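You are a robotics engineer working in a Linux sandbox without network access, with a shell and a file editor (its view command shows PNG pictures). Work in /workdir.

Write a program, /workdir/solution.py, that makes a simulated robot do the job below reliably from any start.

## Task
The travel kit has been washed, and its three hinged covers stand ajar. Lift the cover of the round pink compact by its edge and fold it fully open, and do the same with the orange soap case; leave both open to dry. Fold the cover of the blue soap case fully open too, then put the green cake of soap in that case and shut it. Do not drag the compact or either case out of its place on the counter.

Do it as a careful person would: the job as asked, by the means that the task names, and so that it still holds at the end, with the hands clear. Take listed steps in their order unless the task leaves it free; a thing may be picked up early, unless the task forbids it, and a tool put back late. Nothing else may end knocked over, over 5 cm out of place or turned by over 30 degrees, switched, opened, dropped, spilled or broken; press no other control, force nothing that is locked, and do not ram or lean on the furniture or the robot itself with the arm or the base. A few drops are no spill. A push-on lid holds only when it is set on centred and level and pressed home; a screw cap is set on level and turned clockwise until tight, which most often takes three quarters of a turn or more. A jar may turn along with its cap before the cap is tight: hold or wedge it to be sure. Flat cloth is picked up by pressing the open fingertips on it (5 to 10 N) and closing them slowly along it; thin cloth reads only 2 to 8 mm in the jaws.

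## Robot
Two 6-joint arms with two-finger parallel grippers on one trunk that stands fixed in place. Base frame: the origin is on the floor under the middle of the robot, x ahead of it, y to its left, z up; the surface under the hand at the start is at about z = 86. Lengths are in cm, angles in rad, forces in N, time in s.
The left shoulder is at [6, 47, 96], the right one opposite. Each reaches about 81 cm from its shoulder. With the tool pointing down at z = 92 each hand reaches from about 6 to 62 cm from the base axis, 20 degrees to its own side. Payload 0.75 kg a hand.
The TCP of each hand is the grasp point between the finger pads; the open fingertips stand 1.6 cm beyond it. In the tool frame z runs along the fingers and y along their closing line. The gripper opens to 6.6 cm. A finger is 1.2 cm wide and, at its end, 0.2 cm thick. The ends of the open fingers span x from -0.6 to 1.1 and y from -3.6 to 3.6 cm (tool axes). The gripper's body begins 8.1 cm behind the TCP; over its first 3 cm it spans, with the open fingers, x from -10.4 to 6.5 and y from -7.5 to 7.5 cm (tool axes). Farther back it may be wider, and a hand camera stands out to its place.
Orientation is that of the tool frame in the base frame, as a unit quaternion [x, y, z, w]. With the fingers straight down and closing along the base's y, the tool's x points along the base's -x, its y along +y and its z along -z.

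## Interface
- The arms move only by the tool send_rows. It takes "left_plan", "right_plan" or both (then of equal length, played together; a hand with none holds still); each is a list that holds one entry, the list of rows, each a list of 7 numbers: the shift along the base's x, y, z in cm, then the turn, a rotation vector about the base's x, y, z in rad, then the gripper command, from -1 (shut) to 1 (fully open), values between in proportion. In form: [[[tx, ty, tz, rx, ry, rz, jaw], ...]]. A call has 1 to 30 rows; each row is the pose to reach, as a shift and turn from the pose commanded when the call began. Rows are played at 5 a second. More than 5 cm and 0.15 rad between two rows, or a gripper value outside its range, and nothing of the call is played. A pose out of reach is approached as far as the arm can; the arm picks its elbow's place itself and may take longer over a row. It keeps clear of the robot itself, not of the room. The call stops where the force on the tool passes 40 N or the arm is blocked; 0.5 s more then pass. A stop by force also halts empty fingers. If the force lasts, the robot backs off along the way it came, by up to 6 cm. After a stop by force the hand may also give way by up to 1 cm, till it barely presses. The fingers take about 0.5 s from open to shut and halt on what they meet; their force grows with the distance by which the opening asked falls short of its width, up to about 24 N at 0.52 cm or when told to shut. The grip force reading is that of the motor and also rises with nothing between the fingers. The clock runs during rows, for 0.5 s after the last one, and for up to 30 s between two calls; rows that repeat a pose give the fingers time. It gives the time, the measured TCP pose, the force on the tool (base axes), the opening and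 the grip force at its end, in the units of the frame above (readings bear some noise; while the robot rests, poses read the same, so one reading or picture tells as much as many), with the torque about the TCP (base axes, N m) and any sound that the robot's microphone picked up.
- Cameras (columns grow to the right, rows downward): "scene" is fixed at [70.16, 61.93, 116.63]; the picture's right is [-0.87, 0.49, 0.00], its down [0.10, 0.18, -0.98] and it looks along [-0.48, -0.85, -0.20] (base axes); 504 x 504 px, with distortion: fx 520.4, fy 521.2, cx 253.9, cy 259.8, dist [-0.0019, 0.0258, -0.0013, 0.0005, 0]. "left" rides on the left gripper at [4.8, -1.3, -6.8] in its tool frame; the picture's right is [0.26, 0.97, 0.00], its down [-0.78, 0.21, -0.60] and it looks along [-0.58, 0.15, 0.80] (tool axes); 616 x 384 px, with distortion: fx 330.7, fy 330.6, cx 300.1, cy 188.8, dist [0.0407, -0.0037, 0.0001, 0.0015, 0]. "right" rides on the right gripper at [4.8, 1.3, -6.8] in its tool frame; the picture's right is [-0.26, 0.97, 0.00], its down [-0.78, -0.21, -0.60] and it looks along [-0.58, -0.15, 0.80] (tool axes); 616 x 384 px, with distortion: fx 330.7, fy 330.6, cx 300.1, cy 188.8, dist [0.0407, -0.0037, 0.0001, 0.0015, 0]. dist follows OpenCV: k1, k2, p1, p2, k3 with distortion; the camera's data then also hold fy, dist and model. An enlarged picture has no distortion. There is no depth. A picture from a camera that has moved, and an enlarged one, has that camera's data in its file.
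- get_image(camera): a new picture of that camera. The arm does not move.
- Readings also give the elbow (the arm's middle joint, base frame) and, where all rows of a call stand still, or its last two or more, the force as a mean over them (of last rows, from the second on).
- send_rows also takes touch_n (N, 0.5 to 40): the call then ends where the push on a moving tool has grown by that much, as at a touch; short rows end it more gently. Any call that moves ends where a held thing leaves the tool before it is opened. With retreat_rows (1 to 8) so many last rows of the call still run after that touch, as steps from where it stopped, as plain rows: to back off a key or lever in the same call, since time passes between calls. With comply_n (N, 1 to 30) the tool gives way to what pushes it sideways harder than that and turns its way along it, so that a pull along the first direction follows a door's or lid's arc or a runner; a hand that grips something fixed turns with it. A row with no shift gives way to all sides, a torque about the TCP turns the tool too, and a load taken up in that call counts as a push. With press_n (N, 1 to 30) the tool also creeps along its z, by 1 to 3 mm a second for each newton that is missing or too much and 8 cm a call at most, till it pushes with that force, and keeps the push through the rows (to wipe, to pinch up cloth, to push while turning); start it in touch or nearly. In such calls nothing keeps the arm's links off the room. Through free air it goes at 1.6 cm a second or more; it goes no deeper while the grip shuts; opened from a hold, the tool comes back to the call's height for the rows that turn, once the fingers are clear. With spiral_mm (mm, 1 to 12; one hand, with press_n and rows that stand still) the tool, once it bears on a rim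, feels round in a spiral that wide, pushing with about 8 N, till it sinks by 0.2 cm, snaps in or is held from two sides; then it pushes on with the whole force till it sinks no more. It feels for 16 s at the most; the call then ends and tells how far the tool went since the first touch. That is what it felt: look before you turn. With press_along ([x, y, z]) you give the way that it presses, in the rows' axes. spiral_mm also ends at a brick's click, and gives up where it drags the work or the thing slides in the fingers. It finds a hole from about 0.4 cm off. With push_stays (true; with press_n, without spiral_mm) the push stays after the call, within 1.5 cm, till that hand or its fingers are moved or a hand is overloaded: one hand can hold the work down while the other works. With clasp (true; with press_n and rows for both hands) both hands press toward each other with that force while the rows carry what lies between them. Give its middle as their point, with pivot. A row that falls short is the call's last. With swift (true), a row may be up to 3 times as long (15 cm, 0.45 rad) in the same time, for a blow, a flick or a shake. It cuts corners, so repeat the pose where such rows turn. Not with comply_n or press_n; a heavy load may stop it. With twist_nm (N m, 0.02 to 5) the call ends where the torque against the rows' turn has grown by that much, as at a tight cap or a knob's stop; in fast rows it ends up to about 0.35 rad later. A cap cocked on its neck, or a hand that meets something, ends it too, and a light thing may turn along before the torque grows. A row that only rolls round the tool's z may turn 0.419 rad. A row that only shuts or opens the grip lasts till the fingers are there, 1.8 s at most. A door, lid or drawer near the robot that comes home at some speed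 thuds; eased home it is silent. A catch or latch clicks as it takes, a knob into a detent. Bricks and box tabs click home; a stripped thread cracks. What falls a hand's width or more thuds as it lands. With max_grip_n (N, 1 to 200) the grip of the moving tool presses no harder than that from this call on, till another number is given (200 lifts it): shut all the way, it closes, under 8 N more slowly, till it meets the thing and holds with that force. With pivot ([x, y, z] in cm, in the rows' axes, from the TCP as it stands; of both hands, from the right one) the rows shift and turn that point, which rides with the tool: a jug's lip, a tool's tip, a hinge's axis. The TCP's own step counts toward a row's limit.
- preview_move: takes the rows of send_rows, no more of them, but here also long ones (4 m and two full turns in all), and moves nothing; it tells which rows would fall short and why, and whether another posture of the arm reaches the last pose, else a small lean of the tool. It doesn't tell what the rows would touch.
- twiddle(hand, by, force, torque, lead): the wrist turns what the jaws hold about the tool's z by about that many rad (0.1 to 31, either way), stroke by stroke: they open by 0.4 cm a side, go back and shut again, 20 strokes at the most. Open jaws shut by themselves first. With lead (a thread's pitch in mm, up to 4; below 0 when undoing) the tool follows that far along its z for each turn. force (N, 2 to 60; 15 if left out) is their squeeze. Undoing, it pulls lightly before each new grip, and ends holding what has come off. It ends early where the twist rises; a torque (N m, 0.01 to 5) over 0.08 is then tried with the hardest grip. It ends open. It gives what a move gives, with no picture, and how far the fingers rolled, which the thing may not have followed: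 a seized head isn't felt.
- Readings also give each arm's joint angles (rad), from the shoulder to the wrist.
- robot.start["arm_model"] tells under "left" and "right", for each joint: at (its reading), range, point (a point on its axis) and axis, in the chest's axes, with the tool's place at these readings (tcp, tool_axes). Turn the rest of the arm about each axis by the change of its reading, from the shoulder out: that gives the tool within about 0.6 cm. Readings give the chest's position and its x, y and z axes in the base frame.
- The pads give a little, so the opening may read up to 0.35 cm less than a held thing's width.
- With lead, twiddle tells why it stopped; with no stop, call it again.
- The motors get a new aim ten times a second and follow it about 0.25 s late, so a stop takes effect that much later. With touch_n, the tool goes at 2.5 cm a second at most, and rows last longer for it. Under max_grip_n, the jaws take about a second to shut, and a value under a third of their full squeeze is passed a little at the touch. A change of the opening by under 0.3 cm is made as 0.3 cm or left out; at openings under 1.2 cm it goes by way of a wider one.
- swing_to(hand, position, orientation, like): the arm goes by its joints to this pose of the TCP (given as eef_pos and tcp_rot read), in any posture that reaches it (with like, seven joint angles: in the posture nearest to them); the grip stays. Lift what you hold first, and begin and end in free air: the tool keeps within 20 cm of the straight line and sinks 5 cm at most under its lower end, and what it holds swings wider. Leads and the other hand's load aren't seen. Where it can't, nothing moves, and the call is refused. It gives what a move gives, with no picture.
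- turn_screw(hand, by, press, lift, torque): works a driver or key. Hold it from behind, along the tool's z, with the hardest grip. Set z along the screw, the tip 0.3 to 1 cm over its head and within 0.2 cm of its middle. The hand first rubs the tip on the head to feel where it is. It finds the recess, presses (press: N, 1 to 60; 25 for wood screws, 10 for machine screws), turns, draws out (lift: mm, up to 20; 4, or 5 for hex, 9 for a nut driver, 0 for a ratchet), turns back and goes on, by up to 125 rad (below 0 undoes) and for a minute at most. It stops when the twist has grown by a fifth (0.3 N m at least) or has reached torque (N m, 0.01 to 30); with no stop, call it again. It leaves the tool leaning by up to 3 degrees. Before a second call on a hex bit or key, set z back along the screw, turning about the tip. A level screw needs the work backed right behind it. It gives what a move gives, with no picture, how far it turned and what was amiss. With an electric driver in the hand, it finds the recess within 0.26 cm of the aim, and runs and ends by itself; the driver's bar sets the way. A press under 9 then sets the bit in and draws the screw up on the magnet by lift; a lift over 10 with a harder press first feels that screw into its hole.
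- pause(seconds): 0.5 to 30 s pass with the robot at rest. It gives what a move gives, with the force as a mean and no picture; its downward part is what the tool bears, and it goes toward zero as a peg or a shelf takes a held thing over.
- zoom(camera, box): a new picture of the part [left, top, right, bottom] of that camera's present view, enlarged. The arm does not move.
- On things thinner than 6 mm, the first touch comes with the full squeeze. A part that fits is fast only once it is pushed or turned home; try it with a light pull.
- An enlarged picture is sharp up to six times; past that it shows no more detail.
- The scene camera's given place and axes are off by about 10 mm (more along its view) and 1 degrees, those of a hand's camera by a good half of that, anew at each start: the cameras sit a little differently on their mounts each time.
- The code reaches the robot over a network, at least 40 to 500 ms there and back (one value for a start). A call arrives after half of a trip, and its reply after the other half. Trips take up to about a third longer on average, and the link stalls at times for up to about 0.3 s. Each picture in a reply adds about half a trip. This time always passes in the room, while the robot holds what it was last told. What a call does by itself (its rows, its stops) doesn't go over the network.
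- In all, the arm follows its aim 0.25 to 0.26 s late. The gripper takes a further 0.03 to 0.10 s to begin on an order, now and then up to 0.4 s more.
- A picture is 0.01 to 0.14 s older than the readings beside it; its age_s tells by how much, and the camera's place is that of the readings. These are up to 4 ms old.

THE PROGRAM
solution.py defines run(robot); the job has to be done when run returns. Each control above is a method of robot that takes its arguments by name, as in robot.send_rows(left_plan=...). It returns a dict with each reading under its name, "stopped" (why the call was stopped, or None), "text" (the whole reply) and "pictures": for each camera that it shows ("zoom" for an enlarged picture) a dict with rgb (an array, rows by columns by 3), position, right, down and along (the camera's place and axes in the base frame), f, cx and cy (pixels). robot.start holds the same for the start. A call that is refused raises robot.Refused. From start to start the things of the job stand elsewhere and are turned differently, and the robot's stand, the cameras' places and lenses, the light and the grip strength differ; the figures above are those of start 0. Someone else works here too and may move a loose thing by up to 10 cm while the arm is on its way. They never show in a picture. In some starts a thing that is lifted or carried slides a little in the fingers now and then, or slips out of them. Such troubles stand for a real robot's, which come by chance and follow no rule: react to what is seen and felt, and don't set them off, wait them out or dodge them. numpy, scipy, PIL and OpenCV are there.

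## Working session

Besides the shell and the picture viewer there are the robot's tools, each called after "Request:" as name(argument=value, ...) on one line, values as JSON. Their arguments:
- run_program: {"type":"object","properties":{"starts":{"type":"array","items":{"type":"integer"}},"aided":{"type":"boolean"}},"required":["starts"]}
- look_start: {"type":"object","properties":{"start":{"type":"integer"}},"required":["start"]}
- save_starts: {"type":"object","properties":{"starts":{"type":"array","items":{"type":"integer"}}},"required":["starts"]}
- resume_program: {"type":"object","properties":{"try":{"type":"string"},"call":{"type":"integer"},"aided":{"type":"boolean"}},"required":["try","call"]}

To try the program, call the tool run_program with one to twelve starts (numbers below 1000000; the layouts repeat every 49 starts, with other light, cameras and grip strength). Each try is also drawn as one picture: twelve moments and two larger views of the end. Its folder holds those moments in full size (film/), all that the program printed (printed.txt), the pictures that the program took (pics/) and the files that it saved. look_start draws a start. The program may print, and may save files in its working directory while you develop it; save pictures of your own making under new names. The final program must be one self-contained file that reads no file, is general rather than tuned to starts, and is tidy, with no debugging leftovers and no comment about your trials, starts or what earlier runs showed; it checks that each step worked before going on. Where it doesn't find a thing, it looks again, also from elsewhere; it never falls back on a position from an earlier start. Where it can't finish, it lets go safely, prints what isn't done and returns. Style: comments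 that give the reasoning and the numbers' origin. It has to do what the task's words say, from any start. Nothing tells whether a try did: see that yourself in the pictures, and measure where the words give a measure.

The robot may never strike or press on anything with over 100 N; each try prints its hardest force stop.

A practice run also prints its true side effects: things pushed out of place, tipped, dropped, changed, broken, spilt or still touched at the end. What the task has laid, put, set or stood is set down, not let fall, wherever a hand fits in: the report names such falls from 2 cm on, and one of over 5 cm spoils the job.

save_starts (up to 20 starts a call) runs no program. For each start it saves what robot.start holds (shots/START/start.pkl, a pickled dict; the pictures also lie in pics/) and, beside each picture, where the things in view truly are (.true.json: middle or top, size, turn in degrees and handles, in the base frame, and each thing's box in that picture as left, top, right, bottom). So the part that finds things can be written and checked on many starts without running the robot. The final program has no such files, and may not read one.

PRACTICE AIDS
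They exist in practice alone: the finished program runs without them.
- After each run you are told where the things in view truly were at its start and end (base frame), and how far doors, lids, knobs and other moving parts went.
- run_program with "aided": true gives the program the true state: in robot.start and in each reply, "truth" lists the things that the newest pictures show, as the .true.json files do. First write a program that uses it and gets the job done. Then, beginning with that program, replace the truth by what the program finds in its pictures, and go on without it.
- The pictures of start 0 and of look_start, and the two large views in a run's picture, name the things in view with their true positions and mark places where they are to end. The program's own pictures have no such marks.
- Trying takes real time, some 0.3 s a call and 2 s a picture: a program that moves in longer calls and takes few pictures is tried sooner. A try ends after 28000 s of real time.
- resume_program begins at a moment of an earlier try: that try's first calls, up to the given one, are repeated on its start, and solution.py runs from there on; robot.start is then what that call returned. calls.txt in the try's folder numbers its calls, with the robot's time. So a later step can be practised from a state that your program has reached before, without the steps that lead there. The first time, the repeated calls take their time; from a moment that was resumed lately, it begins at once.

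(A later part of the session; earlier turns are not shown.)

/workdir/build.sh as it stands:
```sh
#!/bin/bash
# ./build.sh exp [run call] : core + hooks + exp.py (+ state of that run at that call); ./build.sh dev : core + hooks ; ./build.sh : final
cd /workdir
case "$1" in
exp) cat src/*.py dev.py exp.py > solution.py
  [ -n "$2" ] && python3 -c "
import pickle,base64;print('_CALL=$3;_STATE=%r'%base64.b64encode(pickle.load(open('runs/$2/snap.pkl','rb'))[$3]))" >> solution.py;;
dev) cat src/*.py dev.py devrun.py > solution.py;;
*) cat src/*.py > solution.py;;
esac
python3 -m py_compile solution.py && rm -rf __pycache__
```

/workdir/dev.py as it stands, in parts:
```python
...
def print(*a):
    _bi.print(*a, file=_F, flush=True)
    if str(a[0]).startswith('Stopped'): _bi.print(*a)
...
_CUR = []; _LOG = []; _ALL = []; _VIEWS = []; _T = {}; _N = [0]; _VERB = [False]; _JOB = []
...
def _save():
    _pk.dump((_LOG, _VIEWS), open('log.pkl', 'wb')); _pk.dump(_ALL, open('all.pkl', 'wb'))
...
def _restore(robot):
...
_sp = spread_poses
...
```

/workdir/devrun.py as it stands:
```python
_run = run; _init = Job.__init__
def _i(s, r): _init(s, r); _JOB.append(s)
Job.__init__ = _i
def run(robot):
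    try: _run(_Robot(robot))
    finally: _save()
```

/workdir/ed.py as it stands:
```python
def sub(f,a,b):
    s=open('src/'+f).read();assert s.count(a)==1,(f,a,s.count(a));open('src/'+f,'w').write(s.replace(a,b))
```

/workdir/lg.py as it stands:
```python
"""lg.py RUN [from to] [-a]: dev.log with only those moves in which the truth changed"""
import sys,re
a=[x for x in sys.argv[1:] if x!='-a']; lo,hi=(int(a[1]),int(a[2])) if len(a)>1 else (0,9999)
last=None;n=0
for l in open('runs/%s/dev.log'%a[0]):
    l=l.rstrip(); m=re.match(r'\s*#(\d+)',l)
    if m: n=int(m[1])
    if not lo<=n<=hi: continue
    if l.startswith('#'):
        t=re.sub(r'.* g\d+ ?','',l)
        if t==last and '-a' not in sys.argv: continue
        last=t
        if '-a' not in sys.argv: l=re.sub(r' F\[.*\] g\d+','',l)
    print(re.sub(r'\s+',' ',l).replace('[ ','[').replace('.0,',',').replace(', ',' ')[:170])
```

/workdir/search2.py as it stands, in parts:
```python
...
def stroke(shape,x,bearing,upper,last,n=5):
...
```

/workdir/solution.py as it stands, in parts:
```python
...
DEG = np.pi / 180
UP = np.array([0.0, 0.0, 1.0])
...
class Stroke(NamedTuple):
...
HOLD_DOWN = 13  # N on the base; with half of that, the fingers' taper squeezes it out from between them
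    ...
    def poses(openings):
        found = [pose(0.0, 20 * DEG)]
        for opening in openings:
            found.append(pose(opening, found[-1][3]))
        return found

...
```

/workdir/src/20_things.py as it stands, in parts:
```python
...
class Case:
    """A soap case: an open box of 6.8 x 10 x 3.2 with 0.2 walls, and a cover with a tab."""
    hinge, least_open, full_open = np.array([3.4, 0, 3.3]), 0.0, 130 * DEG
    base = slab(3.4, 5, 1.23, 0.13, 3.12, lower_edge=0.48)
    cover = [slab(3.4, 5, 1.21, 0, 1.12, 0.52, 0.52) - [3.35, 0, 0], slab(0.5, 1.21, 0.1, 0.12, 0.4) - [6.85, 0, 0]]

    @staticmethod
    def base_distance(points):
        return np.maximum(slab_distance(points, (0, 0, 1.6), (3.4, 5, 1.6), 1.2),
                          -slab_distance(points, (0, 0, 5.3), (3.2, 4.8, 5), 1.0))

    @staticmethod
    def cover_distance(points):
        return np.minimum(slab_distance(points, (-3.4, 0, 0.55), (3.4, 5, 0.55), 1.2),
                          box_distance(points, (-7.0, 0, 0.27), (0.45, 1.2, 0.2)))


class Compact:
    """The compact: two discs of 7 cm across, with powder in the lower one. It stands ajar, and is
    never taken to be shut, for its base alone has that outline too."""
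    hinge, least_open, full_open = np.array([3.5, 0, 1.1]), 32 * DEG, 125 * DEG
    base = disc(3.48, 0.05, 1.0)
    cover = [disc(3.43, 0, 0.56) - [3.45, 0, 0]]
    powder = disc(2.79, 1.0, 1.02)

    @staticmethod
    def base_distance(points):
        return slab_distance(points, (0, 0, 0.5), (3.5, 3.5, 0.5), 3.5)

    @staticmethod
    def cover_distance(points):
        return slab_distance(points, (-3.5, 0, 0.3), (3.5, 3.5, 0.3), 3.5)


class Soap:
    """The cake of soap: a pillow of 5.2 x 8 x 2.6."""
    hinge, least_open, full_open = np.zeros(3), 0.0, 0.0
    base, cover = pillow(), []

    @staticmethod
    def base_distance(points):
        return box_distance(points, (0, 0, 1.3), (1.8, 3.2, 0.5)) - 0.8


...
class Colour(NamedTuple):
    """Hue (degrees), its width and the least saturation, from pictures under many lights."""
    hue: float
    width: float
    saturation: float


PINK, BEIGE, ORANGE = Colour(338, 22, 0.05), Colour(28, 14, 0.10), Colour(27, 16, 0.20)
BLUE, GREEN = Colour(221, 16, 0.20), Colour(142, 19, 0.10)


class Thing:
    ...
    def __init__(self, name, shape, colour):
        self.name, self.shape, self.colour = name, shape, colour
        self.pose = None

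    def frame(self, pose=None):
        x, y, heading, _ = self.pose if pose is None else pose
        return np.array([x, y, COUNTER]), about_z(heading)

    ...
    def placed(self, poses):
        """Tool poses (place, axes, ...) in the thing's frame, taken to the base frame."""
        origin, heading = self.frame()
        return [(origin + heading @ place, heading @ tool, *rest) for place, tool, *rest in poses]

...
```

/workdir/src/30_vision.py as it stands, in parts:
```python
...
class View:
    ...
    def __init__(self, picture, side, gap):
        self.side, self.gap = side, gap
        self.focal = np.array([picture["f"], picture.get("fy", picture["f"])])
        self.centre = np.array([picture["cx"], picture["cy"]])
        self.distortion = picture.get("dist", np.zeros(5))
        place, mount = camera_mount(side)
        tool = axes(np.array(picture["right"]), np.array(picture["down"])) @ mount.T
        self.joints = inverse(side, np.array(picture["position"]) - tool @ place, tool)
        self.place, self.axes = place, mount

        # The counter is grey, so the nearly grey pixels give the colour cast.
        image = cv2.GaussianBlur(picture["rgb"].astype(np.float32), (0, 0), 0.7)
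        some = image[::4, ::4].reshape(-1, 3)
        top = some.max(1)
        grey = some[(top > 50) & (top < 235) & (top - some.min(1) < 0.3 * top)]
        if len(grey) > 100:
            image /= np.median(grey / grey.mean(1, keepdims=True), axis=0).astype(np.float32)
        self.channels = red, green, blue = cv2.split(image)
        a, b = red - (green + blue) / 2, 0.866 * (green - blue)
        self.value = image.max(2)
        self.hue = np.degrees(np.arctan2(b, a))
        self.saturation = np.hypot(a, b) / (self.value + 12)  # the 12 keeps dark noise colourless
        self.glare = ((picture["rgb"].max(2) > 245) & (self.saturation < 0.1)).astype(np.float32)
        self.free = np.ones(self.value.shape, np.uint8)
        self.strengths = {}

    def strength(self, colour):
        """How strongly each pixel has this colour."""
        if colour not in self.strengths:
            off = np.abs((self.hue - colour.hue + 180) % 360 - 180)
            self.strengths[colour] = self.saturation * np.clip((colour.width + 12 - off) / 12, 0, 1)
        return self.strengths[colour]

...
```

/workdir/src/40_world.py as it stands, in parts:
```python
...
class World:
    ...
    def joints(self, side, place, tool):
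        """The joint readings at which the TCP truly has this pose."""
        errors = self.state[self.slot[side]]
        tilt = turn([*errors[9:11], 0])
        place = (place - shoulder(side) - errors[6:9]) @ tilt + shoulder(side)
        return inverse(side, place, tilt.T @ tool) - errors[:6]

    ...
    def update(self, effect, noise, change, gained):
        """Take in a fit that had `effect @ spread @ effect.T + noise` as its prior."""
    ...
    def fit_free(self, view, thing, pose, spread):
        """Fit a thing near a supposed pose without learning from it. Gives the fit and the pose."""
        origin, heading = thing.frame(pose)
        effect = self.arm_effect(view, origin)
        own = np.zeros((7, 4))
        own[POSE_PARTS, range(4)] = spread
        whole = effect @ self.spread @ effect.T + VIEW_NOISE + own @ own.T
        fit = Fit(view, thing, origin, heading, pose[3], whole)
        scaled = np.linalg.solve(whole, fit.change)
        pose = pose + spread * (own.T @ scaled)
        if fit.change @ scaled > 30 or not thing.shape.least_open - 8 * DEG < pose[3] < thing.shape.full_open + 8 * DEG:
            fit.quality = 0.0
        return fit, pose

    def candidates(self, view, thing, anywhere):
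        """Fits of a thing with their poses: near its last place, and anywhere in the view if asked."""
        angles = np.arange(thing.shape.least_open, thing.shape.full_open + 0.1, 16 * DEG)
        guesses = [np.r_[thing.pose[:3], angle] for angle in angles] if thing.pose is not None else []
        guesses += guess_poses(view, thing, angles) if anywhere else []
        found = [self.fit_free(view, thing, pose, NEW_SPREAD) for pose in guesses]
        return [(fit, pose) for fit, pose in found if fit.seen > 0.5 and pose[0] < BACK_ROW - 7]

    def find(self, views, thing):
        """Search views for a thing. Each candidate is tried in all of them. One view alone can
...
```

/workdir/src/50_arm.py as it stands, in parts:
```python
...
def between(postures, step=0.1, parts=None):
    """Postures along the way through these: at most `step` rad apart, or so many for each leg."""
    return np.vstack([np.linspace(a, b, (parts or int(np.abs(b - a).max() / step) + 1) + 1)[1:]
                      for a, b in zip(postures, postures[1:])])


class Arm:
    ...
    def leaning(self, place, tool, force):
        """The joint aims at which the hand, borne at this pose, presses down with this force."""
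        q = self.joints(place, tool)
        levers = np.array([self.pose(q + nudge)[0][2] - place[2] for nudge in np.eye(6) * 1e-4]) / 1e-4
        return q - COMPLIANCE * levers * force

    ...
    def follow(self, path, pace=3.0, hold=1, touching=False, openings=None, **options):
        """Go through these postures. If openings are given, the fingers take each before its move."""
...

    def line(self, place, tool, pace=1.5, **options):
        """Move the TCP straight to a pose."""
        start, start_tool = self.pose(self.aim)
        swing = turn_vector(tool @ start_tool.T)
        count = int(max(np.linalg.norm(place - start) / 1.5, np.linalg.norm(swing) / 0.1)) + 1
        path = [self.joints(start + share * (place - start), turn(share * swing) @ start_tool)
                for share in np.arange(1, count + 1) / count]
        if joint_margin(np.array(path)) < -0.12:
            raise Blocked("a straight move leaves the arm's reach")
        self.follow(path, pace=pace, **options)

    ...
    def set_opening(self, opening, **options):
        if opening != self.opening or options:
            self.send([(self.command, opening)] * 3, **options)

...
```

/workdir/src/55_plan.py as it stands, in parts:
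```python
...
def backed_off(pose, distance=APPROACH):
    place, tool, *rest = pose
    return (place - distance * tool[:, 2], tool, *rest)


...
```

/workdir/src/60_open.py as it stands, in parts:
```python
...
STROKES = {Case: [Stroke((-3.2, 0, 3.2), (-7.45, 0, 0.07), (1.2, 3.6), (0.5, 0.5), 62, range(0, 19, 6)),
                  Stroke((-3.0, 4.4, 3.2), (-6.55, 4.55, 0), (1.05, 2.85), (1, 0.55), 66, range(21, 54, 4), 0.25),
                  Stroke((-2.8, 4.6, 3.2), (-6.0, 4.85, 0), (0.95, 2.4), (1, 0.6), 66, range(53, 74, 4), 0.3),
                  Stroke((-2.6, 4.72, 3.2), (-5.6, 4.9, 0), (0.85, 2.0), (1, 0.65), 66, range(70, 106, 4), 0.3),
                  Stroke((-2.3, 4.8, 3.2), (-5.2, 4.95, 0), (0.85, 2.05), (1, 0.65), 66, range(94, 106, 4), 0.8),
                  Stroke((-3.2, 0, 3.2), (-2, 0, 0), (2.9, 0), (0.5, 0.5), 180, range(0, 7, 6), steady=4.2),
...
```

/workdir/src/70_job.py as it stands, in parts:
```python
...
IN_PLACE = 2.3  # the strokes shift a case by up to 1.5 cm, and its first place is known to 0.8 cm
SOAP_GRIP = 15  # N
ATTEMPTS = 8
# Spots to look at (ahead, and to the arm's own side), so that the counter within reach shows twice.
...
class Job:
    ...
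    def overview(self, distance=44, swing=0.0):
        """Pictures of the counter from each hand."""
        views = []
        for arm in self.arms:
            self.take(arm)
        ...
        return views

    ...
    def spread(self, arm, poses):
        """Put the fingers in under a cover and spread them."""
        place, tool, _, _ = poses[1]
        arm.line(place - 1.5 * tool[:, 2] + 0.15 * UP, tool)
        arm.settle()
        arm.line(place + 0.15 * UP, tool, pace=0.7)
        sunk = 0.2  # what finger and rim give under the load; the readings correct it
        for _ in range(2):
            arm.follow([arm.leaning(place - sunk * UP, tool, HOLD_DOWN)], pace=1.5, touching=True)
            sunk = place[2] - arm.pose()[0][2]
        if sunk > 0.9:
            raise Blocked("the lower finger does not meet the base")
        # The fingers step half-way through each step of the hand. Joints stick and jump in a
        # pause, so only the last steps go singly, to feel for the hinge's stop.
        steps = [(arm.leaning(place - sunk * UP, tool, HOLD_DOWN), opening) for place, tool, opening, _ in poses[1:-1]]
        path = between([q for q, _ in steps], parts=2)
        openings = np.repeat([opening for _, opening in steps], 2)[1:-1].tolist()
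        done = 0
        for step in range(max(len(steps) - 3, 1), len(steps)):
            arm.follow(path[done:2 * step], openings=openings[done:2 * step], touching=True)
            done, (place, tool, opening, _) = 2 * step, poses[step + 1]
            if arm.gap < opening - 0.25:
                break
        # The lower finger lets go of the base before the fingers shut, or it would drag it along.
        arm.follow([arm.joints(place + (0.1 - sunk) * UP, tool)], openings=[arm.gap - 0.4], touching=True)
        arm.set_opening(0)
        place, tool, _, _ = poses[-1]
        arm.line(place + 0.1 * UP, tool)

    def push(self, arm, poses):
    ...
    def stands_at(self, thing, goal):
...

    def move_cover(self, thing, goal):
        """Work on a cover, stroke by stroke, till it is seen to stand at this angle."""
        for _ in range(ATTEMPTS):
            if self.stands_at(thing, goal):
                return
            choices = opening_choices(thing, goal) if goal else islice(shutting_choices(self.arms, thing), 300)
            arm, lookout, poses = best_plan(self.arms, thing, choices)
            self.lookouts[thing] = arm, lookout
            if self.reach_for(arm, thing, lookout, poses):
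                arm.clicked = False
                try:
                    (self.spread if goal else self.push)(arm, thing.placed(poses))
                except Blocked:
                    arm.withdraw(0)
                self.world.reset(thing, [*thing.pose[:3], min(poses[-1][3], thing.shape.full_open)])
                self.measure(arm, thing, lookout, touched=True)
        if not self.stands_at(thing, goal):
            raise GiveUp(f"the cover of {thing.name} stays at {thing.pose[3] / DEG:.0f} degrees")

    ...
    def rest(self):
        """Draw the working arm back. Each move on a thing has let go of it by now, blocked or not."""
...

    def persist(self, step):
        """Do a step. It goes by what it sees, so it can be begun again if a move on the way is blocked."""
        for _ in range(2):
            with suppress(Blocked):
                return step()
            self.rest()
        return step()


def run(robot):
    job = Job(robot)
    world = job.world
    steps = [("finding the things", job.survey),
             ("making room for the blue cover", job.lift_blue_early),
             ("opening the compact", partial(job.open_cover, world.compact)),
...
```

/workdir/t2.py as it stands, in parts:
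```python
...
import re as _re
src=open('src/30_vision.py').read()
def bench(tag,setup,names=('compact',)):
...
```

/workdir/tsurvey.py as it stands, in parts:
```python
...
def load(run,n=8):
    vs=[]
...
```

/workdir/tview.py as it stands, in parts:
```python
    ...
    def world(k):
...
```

View /workdir/v/m.png

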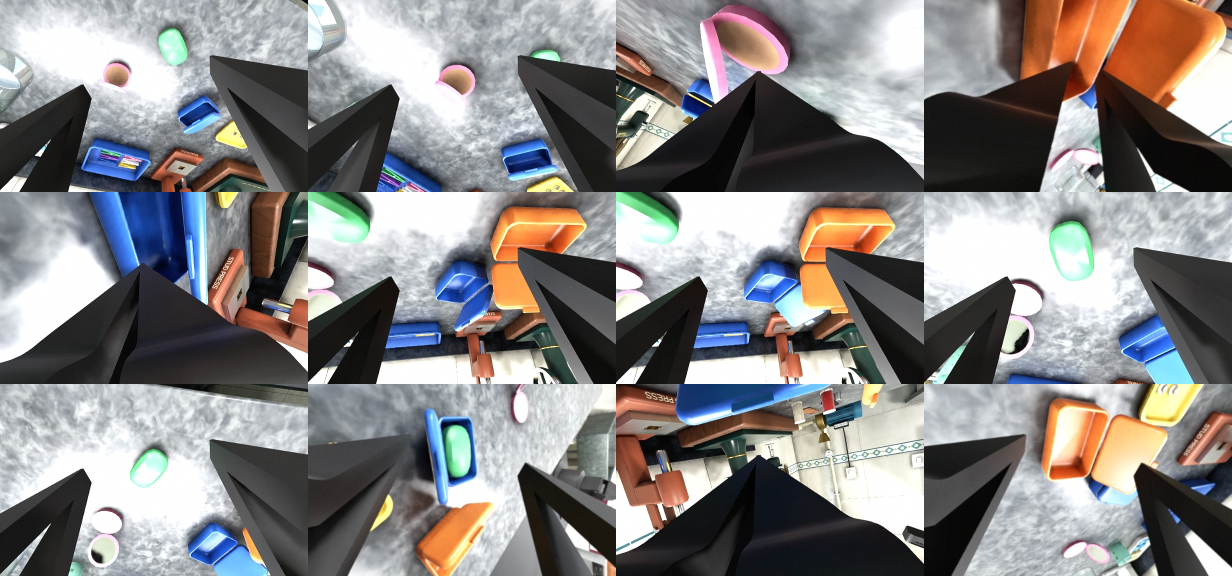

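```bash
cd /workdir && grep -n "least_open\|Colour(" src/*.py && python3 - <<'E'
from ed import sub
sub('20_things.py','''    hinge, least_open, full_open = np.array([3.4, 0, 3.3]), 0.0, 130 * DEG
''','''    hinge, ajar, full_open = np.array([3.4, 0, 3.3]), 16 * DEG, 130 * DEG
''')
sub('20_things.py','''    """The compact: two discs of 7 cm across, with powder in the lower one. It stands ajar, and is
    never taken to be shut, for its base alone has that outline too."""
    hinge, least_open, full_open''','''    """The compact: two discs of 7 cm across, with powder in the lower one."""
    hinge, ajar, full_open''')
sub('20_things.py','''    hinge, least_open, full_open = np.zeros(3)''','''    hinge, ajar, full_open = np.zeros(3)''')
sub('20_things.py','''    saturation: float


PINK, BEIGE, ORANGE = Colour(338, 22, 0.05), Colour(28, 14, 0.10), Colour(27, 16, 0.20)
BLUE, GREEN = Colour(221, 16, 0.20), Colour(142, 19, 0.10)''','''    saturation: float
    drift: float = 0  # how much farther the hue goes toward yellow, cyan or magenta where it is overexposed


PINK, BEIGE, ORANGE = Colour(338, 22, 0.05, -16), Colour(28, 14, 0.10), Colour(27, 16, 0.20, 18)
BLUE, GREEN = Colour(221, 16, 0.20, -18), Colour(142, 19, 0.10)''')
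sub('20_things.py','''        self.pose = None

''','''        self.pose = None
        # A base alone has nearly the outline of a shut thing, so no cover is taken to be shut till it is pushed.
        self.least_open = shape.ajar

''')
sub('30_vision.py','''        self.glare = ((picture["rgb"].max(2) > 245) & (self.saturation < 0.1)).astype(np.float32)
''','''        self.clipped = picture["rgb"].max(2) > 245
        self.glare = (self.clipped & (self.saturation < 0.1)).astype(np.float32)
''')
sub('30_vision.py','''            off = np.abs((self.hue - colour.hue + 180) % 360 - 180)
            self.strengths[colour] = self.saturation * np.clip((colour.width + 12 - off) / 12, 0, 1)
''','''            drift = self.clipped * np.float32(colour.drift / 2)
            off = np.abs((self.hue - colour.hue - drift + 180) % 360 - 180) - np.abs(drift)
            self.strengths[colour] = self.saturation * np.clip((colour.width + 12 - off) / 12, 0, 1)
''')
sub('40_world.py','not thing.shape.least_open - 8','not thing.least_open - 8')
sub('40_world.py','np.arange(thing.shape.least_open,','np.arange(thing.least_open,')
sub('70_job.py','''        for _ in range(ATTEMPTS):
            if self.stands_at(thing, goal):
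                return
            choices''','''        thing.least_open = min(thing.least_open, goal)
        for _ in range(ATTEMPTS):
            if self.stands_at(thing, goal):
                return
            choices''')
sub('70_job.py','''        """Do a step. It goes by what it sees, so it can be begun again if a move on the way is blocked."""
        for _ in range(2):
            with suppress(Blocked):
                return step()
            self.rest()
        return step()
''','''        """Do a step. It goes by what it sees, so it can be begun again if a move on the way is blocked.
        If it finds no way on, something may have been misjudged: all is looked at again from elsewhere."""
        for swing in (0.5, -0.5):
            try:
                return step()
            except Blocked:
                self.rest()
            except GiveUp:
                views = self.overview(38, swing)
                for thing in self.world.things:
                    self.world.find(views, thing)
        return step()
''')
sub('70_job.py','''        # The fingers step half-way through each step of the hand. Joints stick and jump in a
        # pause, so only the last steps go singly, to feel for the hinge's stop.
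        steps = [(arm.leaning(place - sunk * UP, tool, HOLD_DOWN), opening) for place, tool, opening, _ in poses[1:-1]]
        path = between([q for q, _ in steps], parts=2)
        openings = np.repeat([opening for _, opening in steps], 2)[1:-1].tolist()
        done = 0
        for step in range(max(len(steps) - 3, 1), len(steps)):
            arm.follow(path[done:2 * step], openings=openings[done:2 * step], touching=True)
            done, (place, tool, opening, _) = 2 * step, poses[step + 1]
            if arm.gap < opening - 0.25:
                break
        # The lower finger lets go of the base before the fingers shut, or it would drag it along.
        arm.follow([arm.joints(place + (0.1 - sunk) * UP, tool)], openings=[arm.gap - 0.4], touching=True)
        arm.set_opening(0)
        place, tool, _, _ = poses[-1]
        arm.line(place + 0.1 * UP, tool)
''','''        # Joints stick and jump in a pause, so only the last steps go singly, to feel for the hinge's stop.
        steps = [(arm.leaning(place - sunk * UP, tool, HOLD_DOWN), opening) for place, tool, opening, _ in poses[1:-1]]
        done, away = 0, poses[-1]
        for step in range(max(len(steps) - 3, 1), len(steps)):
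            arm.stroke(steps[done:step + 1])
            done = step
            if arm.gap < steps[done][1] - 0.25:
                break
        # Fingers that stall well before the stop have caught on the base. If they just shut, the
        # base might come along; so they go back through the stroke, still holding it down.
        if arm.gap < steps[done][1] - JAMMED:
            arm.stroke([(q, min(opening, arm.gap)) for q, opening in steps[done::-1]])
            done, away = 0, poses[0]
        # The lower finger lets go of the base before the fingers shut, or it would drag it along.
        place, tool, _, _ = poses[done + 1]
        arm.follow([arm.joints(place + (0.1 - sunk) * UP, tool)], openings=[max(arm.gap - 0.4, 0)], touching=True)
        arm.set_opening(0)
        arm.line(away[0] + 0.1 * UP, away[1])
''')
sub('70_job.py','''SOAP_GRIP = 15  # N
''','''JAMMED = 0.7  # the hinge's stop ends a stroke within a step and a half, 0.6 cm of opening
SOAP_GRIP = 15  # N
''')
sub('50_arm.py','''    def line(self, place''','''    def stroke(self, steps):
        """Work on something through these (posture, opening) steps. The fingers move half-way
        through each step of the hand, so that neither gets far ahead."""
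        postures, openings = zip(*steps)
        self.follow(between(postures, parts=2), openings=np.repeat(openings, 2)[1:-1].tolist(), touching=True)

    def line(self, place''')
E
./build.sh && python3 tsurvey.py | tail -12; cp solution_060.py solution.py
```

```text
src/20_things.py:54:    hinge, least_open, full_open = np.array([3.4, 0, 3.3]), 0.0, 130 * DEG
src/20_things.py:72:    hinge, least_open, full_open = np.array([3.5, 0, 1.1]), 32 * DEG, 125 * DEG
src/20_things.py:88:    hinge, least_open, full_open = np.zeros(3), 0.0, 0.0
src/20_things.py:101:class Colour(NamedTuple):
src/20_things.py:108:PINK, BEIGE, ORANGE = Colour(338, 22, 0.05), Colour(28, 14, 0.10), Colour(27, 16, 0.20)
src/20_things.py:109:BLUE, GREEN = Colour(221, 16, 0.20), Colour(142, 19, 0.10)
src/40_world.py:155:        if fit.change @ scaled > 30 or not thing.shape.least_open - 8 * DEG < pose[3] < thing.shape.full_open + 8 * DEG:
src/40_world.py:161:        angles = np.arange(thing.shape.least_open, thing.shape.full_open + 0.1, 16 * DEG)
1 q 0.66 seen 1.00 [ 51.38  32.02 182.7  132.1 ]
2 q 0.87 seen 0.89 [32.81 20.29  2.01 33.57]
2 q 0.72 seen 0.92 [ 32.54  20.43 182.6   16.11]
2 q 0.67 seen 0.85 [ 33.7   20.46 183.17 123.7 ]
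3 q 0.88 seen 1.00 [33.52 19.2   1.72 32.91]
3 q 0.79 seen 1.00 [33.21 19.28  1.82 46.31]
3 q 0.68 seen 1.00 [ 33.45  19.33 181.29  17.86]
6 q 0.95 seen 1.00 [33.85 19.76  0.48 30.05]
6 q 0.95 seen 1.00 [33.79 19.79  0.63 30.36]
6 q 0.72 seen 1.00 [ 33.84  19.74 180.99   8.7 ]
wrong [(0.0, np.float64(0.79)), (0.0, np.float64(0.78)), (0.0, np.float64(1.0)), (np.float64(0.67), np.float64(1.0)), (0.0, 0.0), (0.0, 0.0), (0.0, np.float64(1.0)), (0.0, np.float64(0.41))] -37.714142781227615
right [(np.float64(0.85), np.float64(0.79)), (np.float64(0.62), np.float64(0.68)), (np.float64(0.34), np.float64(1.0)), (np.float64(0.88), np.float64(1.0)), (0.0, 0.0), (0.0, 0.0), (np.float64(0.96), np.float64(1.0)), (np.float64(0.93), np.float64(0.39))] 44.57449537594526
```

```bash
cd /workdir && python3 - <<'E'
import pickle,os,numpy as np
S=pickle.load(open('runs/065_start427/snap.pkl','rb')); LOG,V=pickle.load(open('runs/065_start427/log.pkl','rb'))
st,sp,poses,arms,w,T=pickle.loads(S[69]); v=[v for v in V if v and v['n']==86][0]
out={}
for n in (76,78):
    r=[r for r in LOG if r[0]==n][0]
    st2=v['state'].copy(); poses=[p.copy() for p in v['poses']]; st2[41]=poses[1][3]=69.54*np.pi/180
    a=dict(arms[0]); a.update(aim=r[2],command=r[3],q=r[4],forwards=r[5],extra_lag=r[7],opening={76:2.78,78:5.36}[n],gap={76:2.78,78:4.26}[n])
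    out[n]=pickle.dumps((st2,sp,poses,[a,arms[1]],w,T))
os.makedirs('runs/x427',exist_ok=True); pickle.dump(out,open('runs/x427/snap.pkl','wb'))
E
cat > exp.py <<'E'
def run(robot):
    try:
        J = _restore(robot); W = J.world; arm = J.arms[0]; _CUR[:] = [W.orange]
        P = _sp(Case, STROKES[Case][6]._replace(lifted=(-2, 0, 0)), 1, 1, 14 * DEG)[5:]
        poses = W.orange.placed([backed_off(P[0]), *P]); sunk = 0.15
        steps = [(arm.leaning(place - sunk * UP, tool, HOLD_DOWN), opening) for place, tool, opening, _ in poses[1:]]
        done = 7
        arm.stroke([(q, min(opening, arm.gap)) for q, opening in steps[done::-1]])
        place, tool, _, _ = poses[1]; away = poses[0]
        arm.follow([arm.joints(place + (0.1 - sunk) * UP, tool)], openings=[max(arm.gap - 0.4, 0)], touching=True)
        arm.set_opening(0)
        arm.line(away[0] + 0.1 * UP, away[1])
    except GiveUp as e: print('Stopped', e)
    finally: _save()
E
./build.sh exp x427 78
```

```text
(no output)
```

Request:
resume_program(try="064_start427", call=78, aided=true)

```text
start 427: the program crashed; ended at 222 s after 1 calls; force stops 1, the hardest at 40 N; side effects: soap case is still touched; picture: runs/071_start427/film.png
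truly, at the start (base frame, cm): compact lid middle [34.3, -25.0, 90.0], turned to 50.0 degrees (shut 0.0, open 125.0); soap case lid middle [41.3, -3.8, 91.5], turned to 29.8 degrees (shut 0.0, open 130.0); soap case lid middle [23.5, 8.0, 91.5], turned to 29.9 degrees (shut 0.0, open 130.0); cake of soap middle [31.3, -15.2, 87.3], turned -82.0 degrees; soap case middle [40.8, -3.3, 87.6], turned -136.0 degrees; soap case middle [22.8, 8.0, 87.6], turned -90.0 degrees; powder compact middle [32.8, -25.0, 86.5], turned -90.0 degrees; press stud middle [51.6, 16.5, 86.7], turned -96.0 degrees; press stud middle [51.5, 19.2, 86.7], turned -100.0 degrees; press stud middle [51.8, 21.8, 86.7], turned -88.0 degrees; press stud middle [54.1, 16.6, 86.7], turned -91.0 degrees; stud tray middle [53.9, 18.0, 86.7], turned -90.0 degrees; press stud middle [54.1, 19.4, 86.7], turned -100.0 degrees; press stud middle [54.2, 21.9, 86.7], turned -99.0 degrees; tailor chalk middle [49.9, 30.9, 86.3], turned 20.0 degrees; dosing cup middle [52.7, -34.0, 89.0], turned 0.0 degrees
truly, at the end (base frame, cm): compact lid middle [38.6, -25.1, 89.8], turned to 125.0 degrees (shut 0.0, open 125.0); soap case lid middle [41.3, -3.8, 91.5], turned to 29.8 degrees (shut 0.0, open 130.0); soap case lid middle [25.5, 8.1, 94.5], turned to 92.6 degrees (shut 0.0, open 130.0); cake of soap middle [31.3, -15.2, 87.3], turned -82.0 degrees; soap case middle [40.8, -3.3, 87.6], turned -136.0 degrees; soap case middle [22.9, 8.0, 88.5], turned -89.0 degrees; measuring jug middle [42.7, -50.0, 93.2], turned -60.0 degrees; press stud middle [51.6, 16.5, 86.7], turned -96.0 degrees; press stud middle [51.5, 19.2, 86.7], turned -100.0 degrees; press stud middle [51.8, 21.8, 86.7], turned -88.0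 degrees; press stud middle [54.1, 16.6, 86.7], turned -91.0 degrees; stud tray middle [53.9, 18.0, 86.7], turned -90.0 degrees; press stud middle [54.1, 19.4, 86.7], turned -100.0 degrees; press stud middle [54.2, 21.9, 86.7], turned -99.0 degrees; powder compact middle [32.9, -25.0, 86.5], turned -92.0 degrees; tailor chalk middle [49.9, 30.9, 86.3], turned 20.0 degrees
truly, parts that move: compact lid turns from 0 (shut) to 125 (open) degrees: 50 at the start, 50 to 125 on the way, 125 at the end; soap case lid turns from 0 (shut) to 130 (open) degrees: 29.8 at the start, 29.8 to 29.8 on the way, 29.8 at the end; soap case lid turns from 0 (shut) to 130 (open) degrees: 29.9 at the start, 29.9 to 29.9 on the way, 29.9 at the end; soap case lid turns from 0 (shut) to 130 (open) degrees: 90.7 at the start, 90.7 to 90.7 on the way, 90.7 at the end; soap case lid turns from 0 (shut) to 130 (open) degrees: 92.6 at the start, 92.6 to 92.6 on the way, 92.6 at the end; soap case lid turns from 0 (shut) to 130 (open) degrees: 92.6 at the start, 92.6 to 92.6 on the way, 92.6 at the end
Traceback (most recent call last):
  File "solution.py", line 2006, in run
    arm.stroke([(q, min(opening, arm.gap)) for q, opening in steps[done::-1]])
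    ~~~~~~~~~~^^^^^^^^^^^^^^^^^^^^^^^^^^^^^^^^^^^^^^^^^^^^^^^^^^^^^^^^^^^^^^^^
  File "solution.py", line 925, in stroke
    self.follow(between(postures, parts=2), openings=np.repeat(openings, 2)[1:-1].tolist(), touching=True)
    ~~~~~~~~~~~^^^^^^^^^^^^^^^^^^^^^^^^^^^^^^^^^^^^^^^^^^^^^^^^^^^^^^^^^^^^^^^^^^^^^^^^^^^^^^^^^^^^^^^^^^^
  File "solution.py", line 1907, in _f
    try: _follow(s, path, *a, **k)
         ~~~~~~~^^^^^^^^^^^^^^^^^^
  File "solution.py", line 917, in follow
    self.send(steps[1:] + steps[-1:] * hold, **options)
    ~~~~~~~~~^^^^^^^^^^^^^^^^^^^^^^^^^^^^^^^^^^^^^^^^^^
  File "solution.py", line 895, in send
    raise Blocked(self.reply["stopped"])
<run_path>.Blocked: stopped in row 10 (left hand): the force on the tool passed its limit at 40 N (the readings are from after the stop); the commanded pose is now the measured one
```

```bash
cd /workdir && cp solution_060.py solution.py; python3 lg.py $(ls runs | grep _start | tail -1) -a
```

```text
 #79 STOP stopped in row 10 (left hand): the force on the tool passed its limit at 40 N (the readings are from after the stop); the commanded pose is now the measured one
blocked stopped in row 10 (left hand): the force on the tool passed its limit at 40 N (the readings are from after the stop); the commanded pose is now the measured one
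#79 e[0 0 0] gap 3.4/5.4 F[-2 3 1] g0 22.9 8 88.5 -89 16 92.6 |
```

```bash
cd /workdir; ls; ls src; wc -l src/*; cat build.sh; diff -rq src src_bak_1231a
```

```text
ba.py
ba2.py
brief.sh
build.sh
calib_fing.py
calib_shape.py
clutter.py
col.py
dev.py
devrun.py
ed.py
exp.py
exp_full.py
exp_soap.py
exp_var.py
fing.pkl
fing.py
geo.py
hist.py
kin.py
lay.py
layouts.pkl
lg.py
lib0.py
meas.pkl
mont.py
pics
plot.py
probe.py
reach.py
runs
search.py
search2.py
search3.py
shape.pkl
short.sh
shots
sm.py
solution.py
solution_050.py
solution_055.py
solution_060.py
src
src_bak_1230
src_bak_1230b
src_bak_1230c
src_bak_1230d
src_bak_1231a
start0
summ.py
t1.py
t2.py
t3.py
t4.py
t417.py
t5.py
t6.py
t7.py
t78.py
t8.py
ta1.py
ta2.py
talt.py
taudit.py
tc.py
tcol.py
tcontact.py
tcov.py
tcov2.py
tdraw.py
tearly.py
tearly2.py
texit.py
texp.py
tfall.py
tfam.py
tfind.py
tfind2.py
tforce.py
tfront.py
tfront2.py
tfront3.py
tfront4.py
thigh.py
thue.py
tj.py
tk.py
tl18.py
tl48.py
tlag.py
tlow.py
tmoved.py
tone.py
top.py
topt.py
tpath.py
tplan.py
tplan2.py
tq.py
tq2.py
troom.py
troom2.py
troute.py
troutes.py
ts5.py
ts6.py
ts7.py
ts8.py
ts9.py
tsearch.py
tsearch2.py
tself.py
tself2.py
tself3.py
tself4.py
tshift.py
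tshut.py
tshut2.py
tsoap.py
tsoap2.py
tstroke.py
tsunk.py
tsurvey.py
tused.py
tv.py
tview.py
twhy.py
v
vis0.py
10_base.py
20_things.py
30_vision.py
40_world.py
50_arm.py
55_plan.py
60_open.py
62_soap.py
64_shut.py
70_job.py
  166 src/10_base.py
  151 src/20_things.py
  264 src/30_vision.py
  212 src/40_world.py
  252 src/50_arm.py
   43 src/55_plan.py
  106 src/60_open.py
  238 src/62_soap.py
   61 src/64_shut.py
  368 src/70_job.py
 1861 total
#!/bin/bash
# ./build.sh exp [run call] : core + hooks + exp.py (+ state of that run at that call); ./build.sh dev : core + hooks ; ./build.sh : final
cd /workdir
case "$1" in
exp) cat src/*.py dev.py exp.py > solution.py
  [ -n "$2" ] && python3 -c "
import pickle,base64;print('_CALL=$3;_STATE=%r'%base64.b64encode(pickle.load(open('runs/$2/snap.pkl','rb'))[$3]))" >> solution.py;;
dev) cat src/*.py dev.py devrun.py > solution.py;;
*) cat src/*.py > solution.py;;
esac
python3 -m py_compile solution.py && rm -rf __pycache__
Files src/20_things.py and src_bak_1231a/20_things.py differ
Files src/30_vision.py and src_bak_1231a/30_vision.py differ
Files src/40_world.py and src_bak_1231a/40_world.py differ
Files src/50_arm.py and src_bak_1231a/50_arm.py differ
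Files src/70_job.py and src_bak_1231a/70_job.py differ
```

```bash
cd /workdir; cat src/60_open.py
```

```text
# ---------------------------------------------------------------- opening a cover
# The hinges are stiffer than the bases are heavy: a cover that is simply lifted tips its base.
# So one hand does both jobs. The shut fingers go in from the side; the lower one holds the base
# down by its rim, and the upper one lifts the cover by its edge as they spread. The hand rolls
# so that neither finger slides on what it touches, for a sliding finger would drag the base.


class Stroke(NamedTuple):
    """One spreading of the fingers, on the +y side of a thing's frame."""
    held: tuple  # where the lower finger presses on the base
    lifted: tuple  # where the upper finger meets the cover's edge, from the hinge in the cover's frame
    backs: tuple  # how far behind their tips the two fingers touch
    across: tuple  # and where: 0.5 in their middle, 1 at their edge nearest the hinge
    until: float  # the greatest cover angle (degrees)
    bearings: range  # from where the hand may come (degrees): 0 is the front, 90 the side
    cost: float = 0  # for planning: strokes off the middle shift the base, and short levers need more force
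    steady: float = 0  # up to this opening the hand does not roll
    overshoot: float = 0.3  # the fingers open this much past the hinge's stop, to cover errors of place


# A case takes two strokes: its slit is only wide enough near the front, and from there the fingers
# cannot spread all the way. There is a stroke for each side that a hand may have to come from. The
# figures come from the shapes: the shut fingers pass the slit with 3 mm to spare, the lower tip comes
# down inside the walls, the upper one keeps out of the crack at the hinge, and the gripper's wide
# rail stays as high over the counter as can be. In a second stroke from the front, the lower finger
# is braced against the wall, so the upper one may slide on the cover.
STROKES = {Case: [Stroke((-3.2, 0, 3.2), (-7.45, 0, 0.07), (1.2, 3.6), (0.5, 0.5), 62, range(0, 19, 6)),
                  Stroke((-3.0, 4.4, 3.2), (-6.55, 4.55, 0), (1.05, 2.85), (1, 0.55), 66, range(21, 54, 4), 0.25),
                  Stroke((-2.8, 4.6, 3.2), (-6.0, 4.85, 0), (0.95, 2.4), (1, 0.6), 66, range(53, 74, 4), 0.3),
                  Stroke((-2.6, 4.72, 3.2), (-5.6, 4.9, 0), (0.85, 2.0), (1, 0.65), 66, range(70, 106, 4), 0.3),
                  Stroke((-2.3, 4.8, 3.2), (-5.2, 4.95, 0), (0.85, 2.05), (1, 0.65), 66, range(94, 106, 4), 0.8),
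                  Stroke((-3.2, 0, 3.2), (-2, 0, 0), (2.9, 0), (0.5, 0.5), 180, range(0, 7, 6), steady=4.2),
                  Stroke((-3.2, 1.2, 3.2), (-2, 0, 0), (2.9, 0), (1, 0.5), 180, range(14, 57, 7), 0.1, steady=4.2),
                  Stroke((-1.9, 4.8, 3.2), (-4.3, 5, 0), (1.4, 3.4), (1, 1), 180, range(40, 125, 7), 0.3),
                  Stroke((-1.5, 4.8, 3.2), (-4.7, 5, 0), (1.3, 4.2), (1, 1), 180, range(54, 104, 7), 0.3),
                  Stroke((-0.8, 4.8, 3.2), (-4.5, 5, 0), (1.3, 4.0), (1, 1), 180, range(82, 118, 7), 0.6),
                  Stroke((-2.3, 4.8, 3.2), (-3.8, 5, 0), (1.4, 3.4), (1, 1), 180, range(54, 111, 7), 1.0),
                  Stroke((-2.3, 4.8, 3.2), (-3.6, 5, 0), (2.2, 3.2), (1, 1), 180, range(47, 62, 7), 1.0)],
           Compact: [Stroke((-1.1, 2.15, 1.0), (-4.1, 3.45, 0), (0, 2.6), (1, 1), 180, range(32, 100, 6), overshoot=0)]}
HALF_OPEN = 67 * DEG  # a case's first stroke ends just short of this
HOLD_DOWN = 13  # N on the base; with half of that, the fingers' taper squeezes it out from between them


@cache
def spread_poses(shape, stroke, flank, upper, bearing):
    """Poses (place, tool axes, opening, cover angle) of a stroke in the thing's frame. `flank` is
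    the side (+-y) that it works on and `upper` the finger (+-y) that lifts."""
    held = np.array(stroke.held) * [1, flank, 1]
    toward = np.array([-np.cos(bearing), flank * np.sin(bearing), 0.8])
    angles = np.arange(10, 170, 2) * DEG
    chords = np.array([shape.hinge + about_y(a) @ (np.array(stroke.lifted) * [1, flank, 1]) - held for a in angles])

    def contact(lifting, opening):
        high, low, _, outer = finger_section(stroke.backs[lifting])
        return np.array([(high + low) / 2 + (high - low) * (stroke.across[lifting] - 0.5) * upper * flank,
                         upper * (2 * lifting - 1) * (opening / 2 + outer), TIP - stroke.backs[lifting]])

    def pose(opening, angle):
        # The span between the fingers' contacts is the chord from the held place to the lifted one.
        span = contact(1, max(opening, stroke.steady)) - contact(0, max(opening, stroke.steady))
        reached = np.interp(np.linalg.norm(span), np.linalg.norm(chords, axis=1), angles)
        chord = np.array([np.interp(reached, angles, part) for part in chords.T])
        tool = axes(chord, toward) @ axes(span, -UP).T
        angle = reached if opening > stroke.steady or not stroke.steady else angle
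        place = held - tool @ contact(0, opening)
        # Where another part of the finger gets to the cover first, the cover is farther on.
        finger = both_fingers(FINGER, opening)[upper < 0] @ tool.T + place
        while angle < np.pi and from_cover(shape, finger, angle).min() < -0.05:
            angle += DEG
        return place, tool, opening, angle

    def poses(openings):
        found = [pose(0.0, 20 * DEG)]
        for opening in openings:
            found.append(pose(opening, found[-1][3]))
        return found

    # The gripper makes no step of under 0.3 cm, and reaches openings under 1.2 cm by way of a wider one.
    _, _, openings, results = zip(*poses(np.linspace(1.3, FULL_GAP, 15)))
    last = np.interp(min(stroke.until * DEG, shape.full_open), results, openings)
    last = min(last + stroke.overshoot * (stroke.until * DEG > shape.full_open), FULL_GAP)
    return poses(np.linspace(1.3, last, int((last - 1.3) / 0.36) + 1))


def opening_choices(thing, goal):
    """Strokes that fit under the cover as it stands, each from its widest opening that leaves a
    good slit (or else from shut), with their cost."""
    def slit(place, tool, opening, angle):
        fingers = np.vstack(both_fingers(FINGER, opening)) @ tool.T + place
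        return from_cover(thing.shape, fingers, thing.pose[3]).min() if angle < thing.pose[3] else 0.0

    for stroke in STROKES[thing.shape]:
        if stroke.until * DEG > thing.pose[3] + 15 * DEG:
            for flank, upper, bearing in product((1, -1), (1, -1), stroke.bearings):
                poses = spread_poses(thing.shape, stroke, flank, upper, bearing * DEG)
                if goal < thing.shape.full_open:
                    poses = poses[:3] + [pose for pose in poses[3:] if pose[3] < goal]
                while len(poses) > 3 and slit(*poses[1]) > 0.45:
                    poses = poses[1:]
                if slit(*poses[0]) > 0.15:
                    # After a case's first stroke the hand leaves the way it came, which takes least room.
                    place, tool, _, _ = poses[0 if stroke.until * DEG < HALF_OPEN else -1]
                    yield (shortfall(slit(*poses[0]), 0.6) + stroke.cost,
                           [backed_off(poses[0]), *poses, backed_off((place, tool, 0.0, poses[-1][3]))])
```

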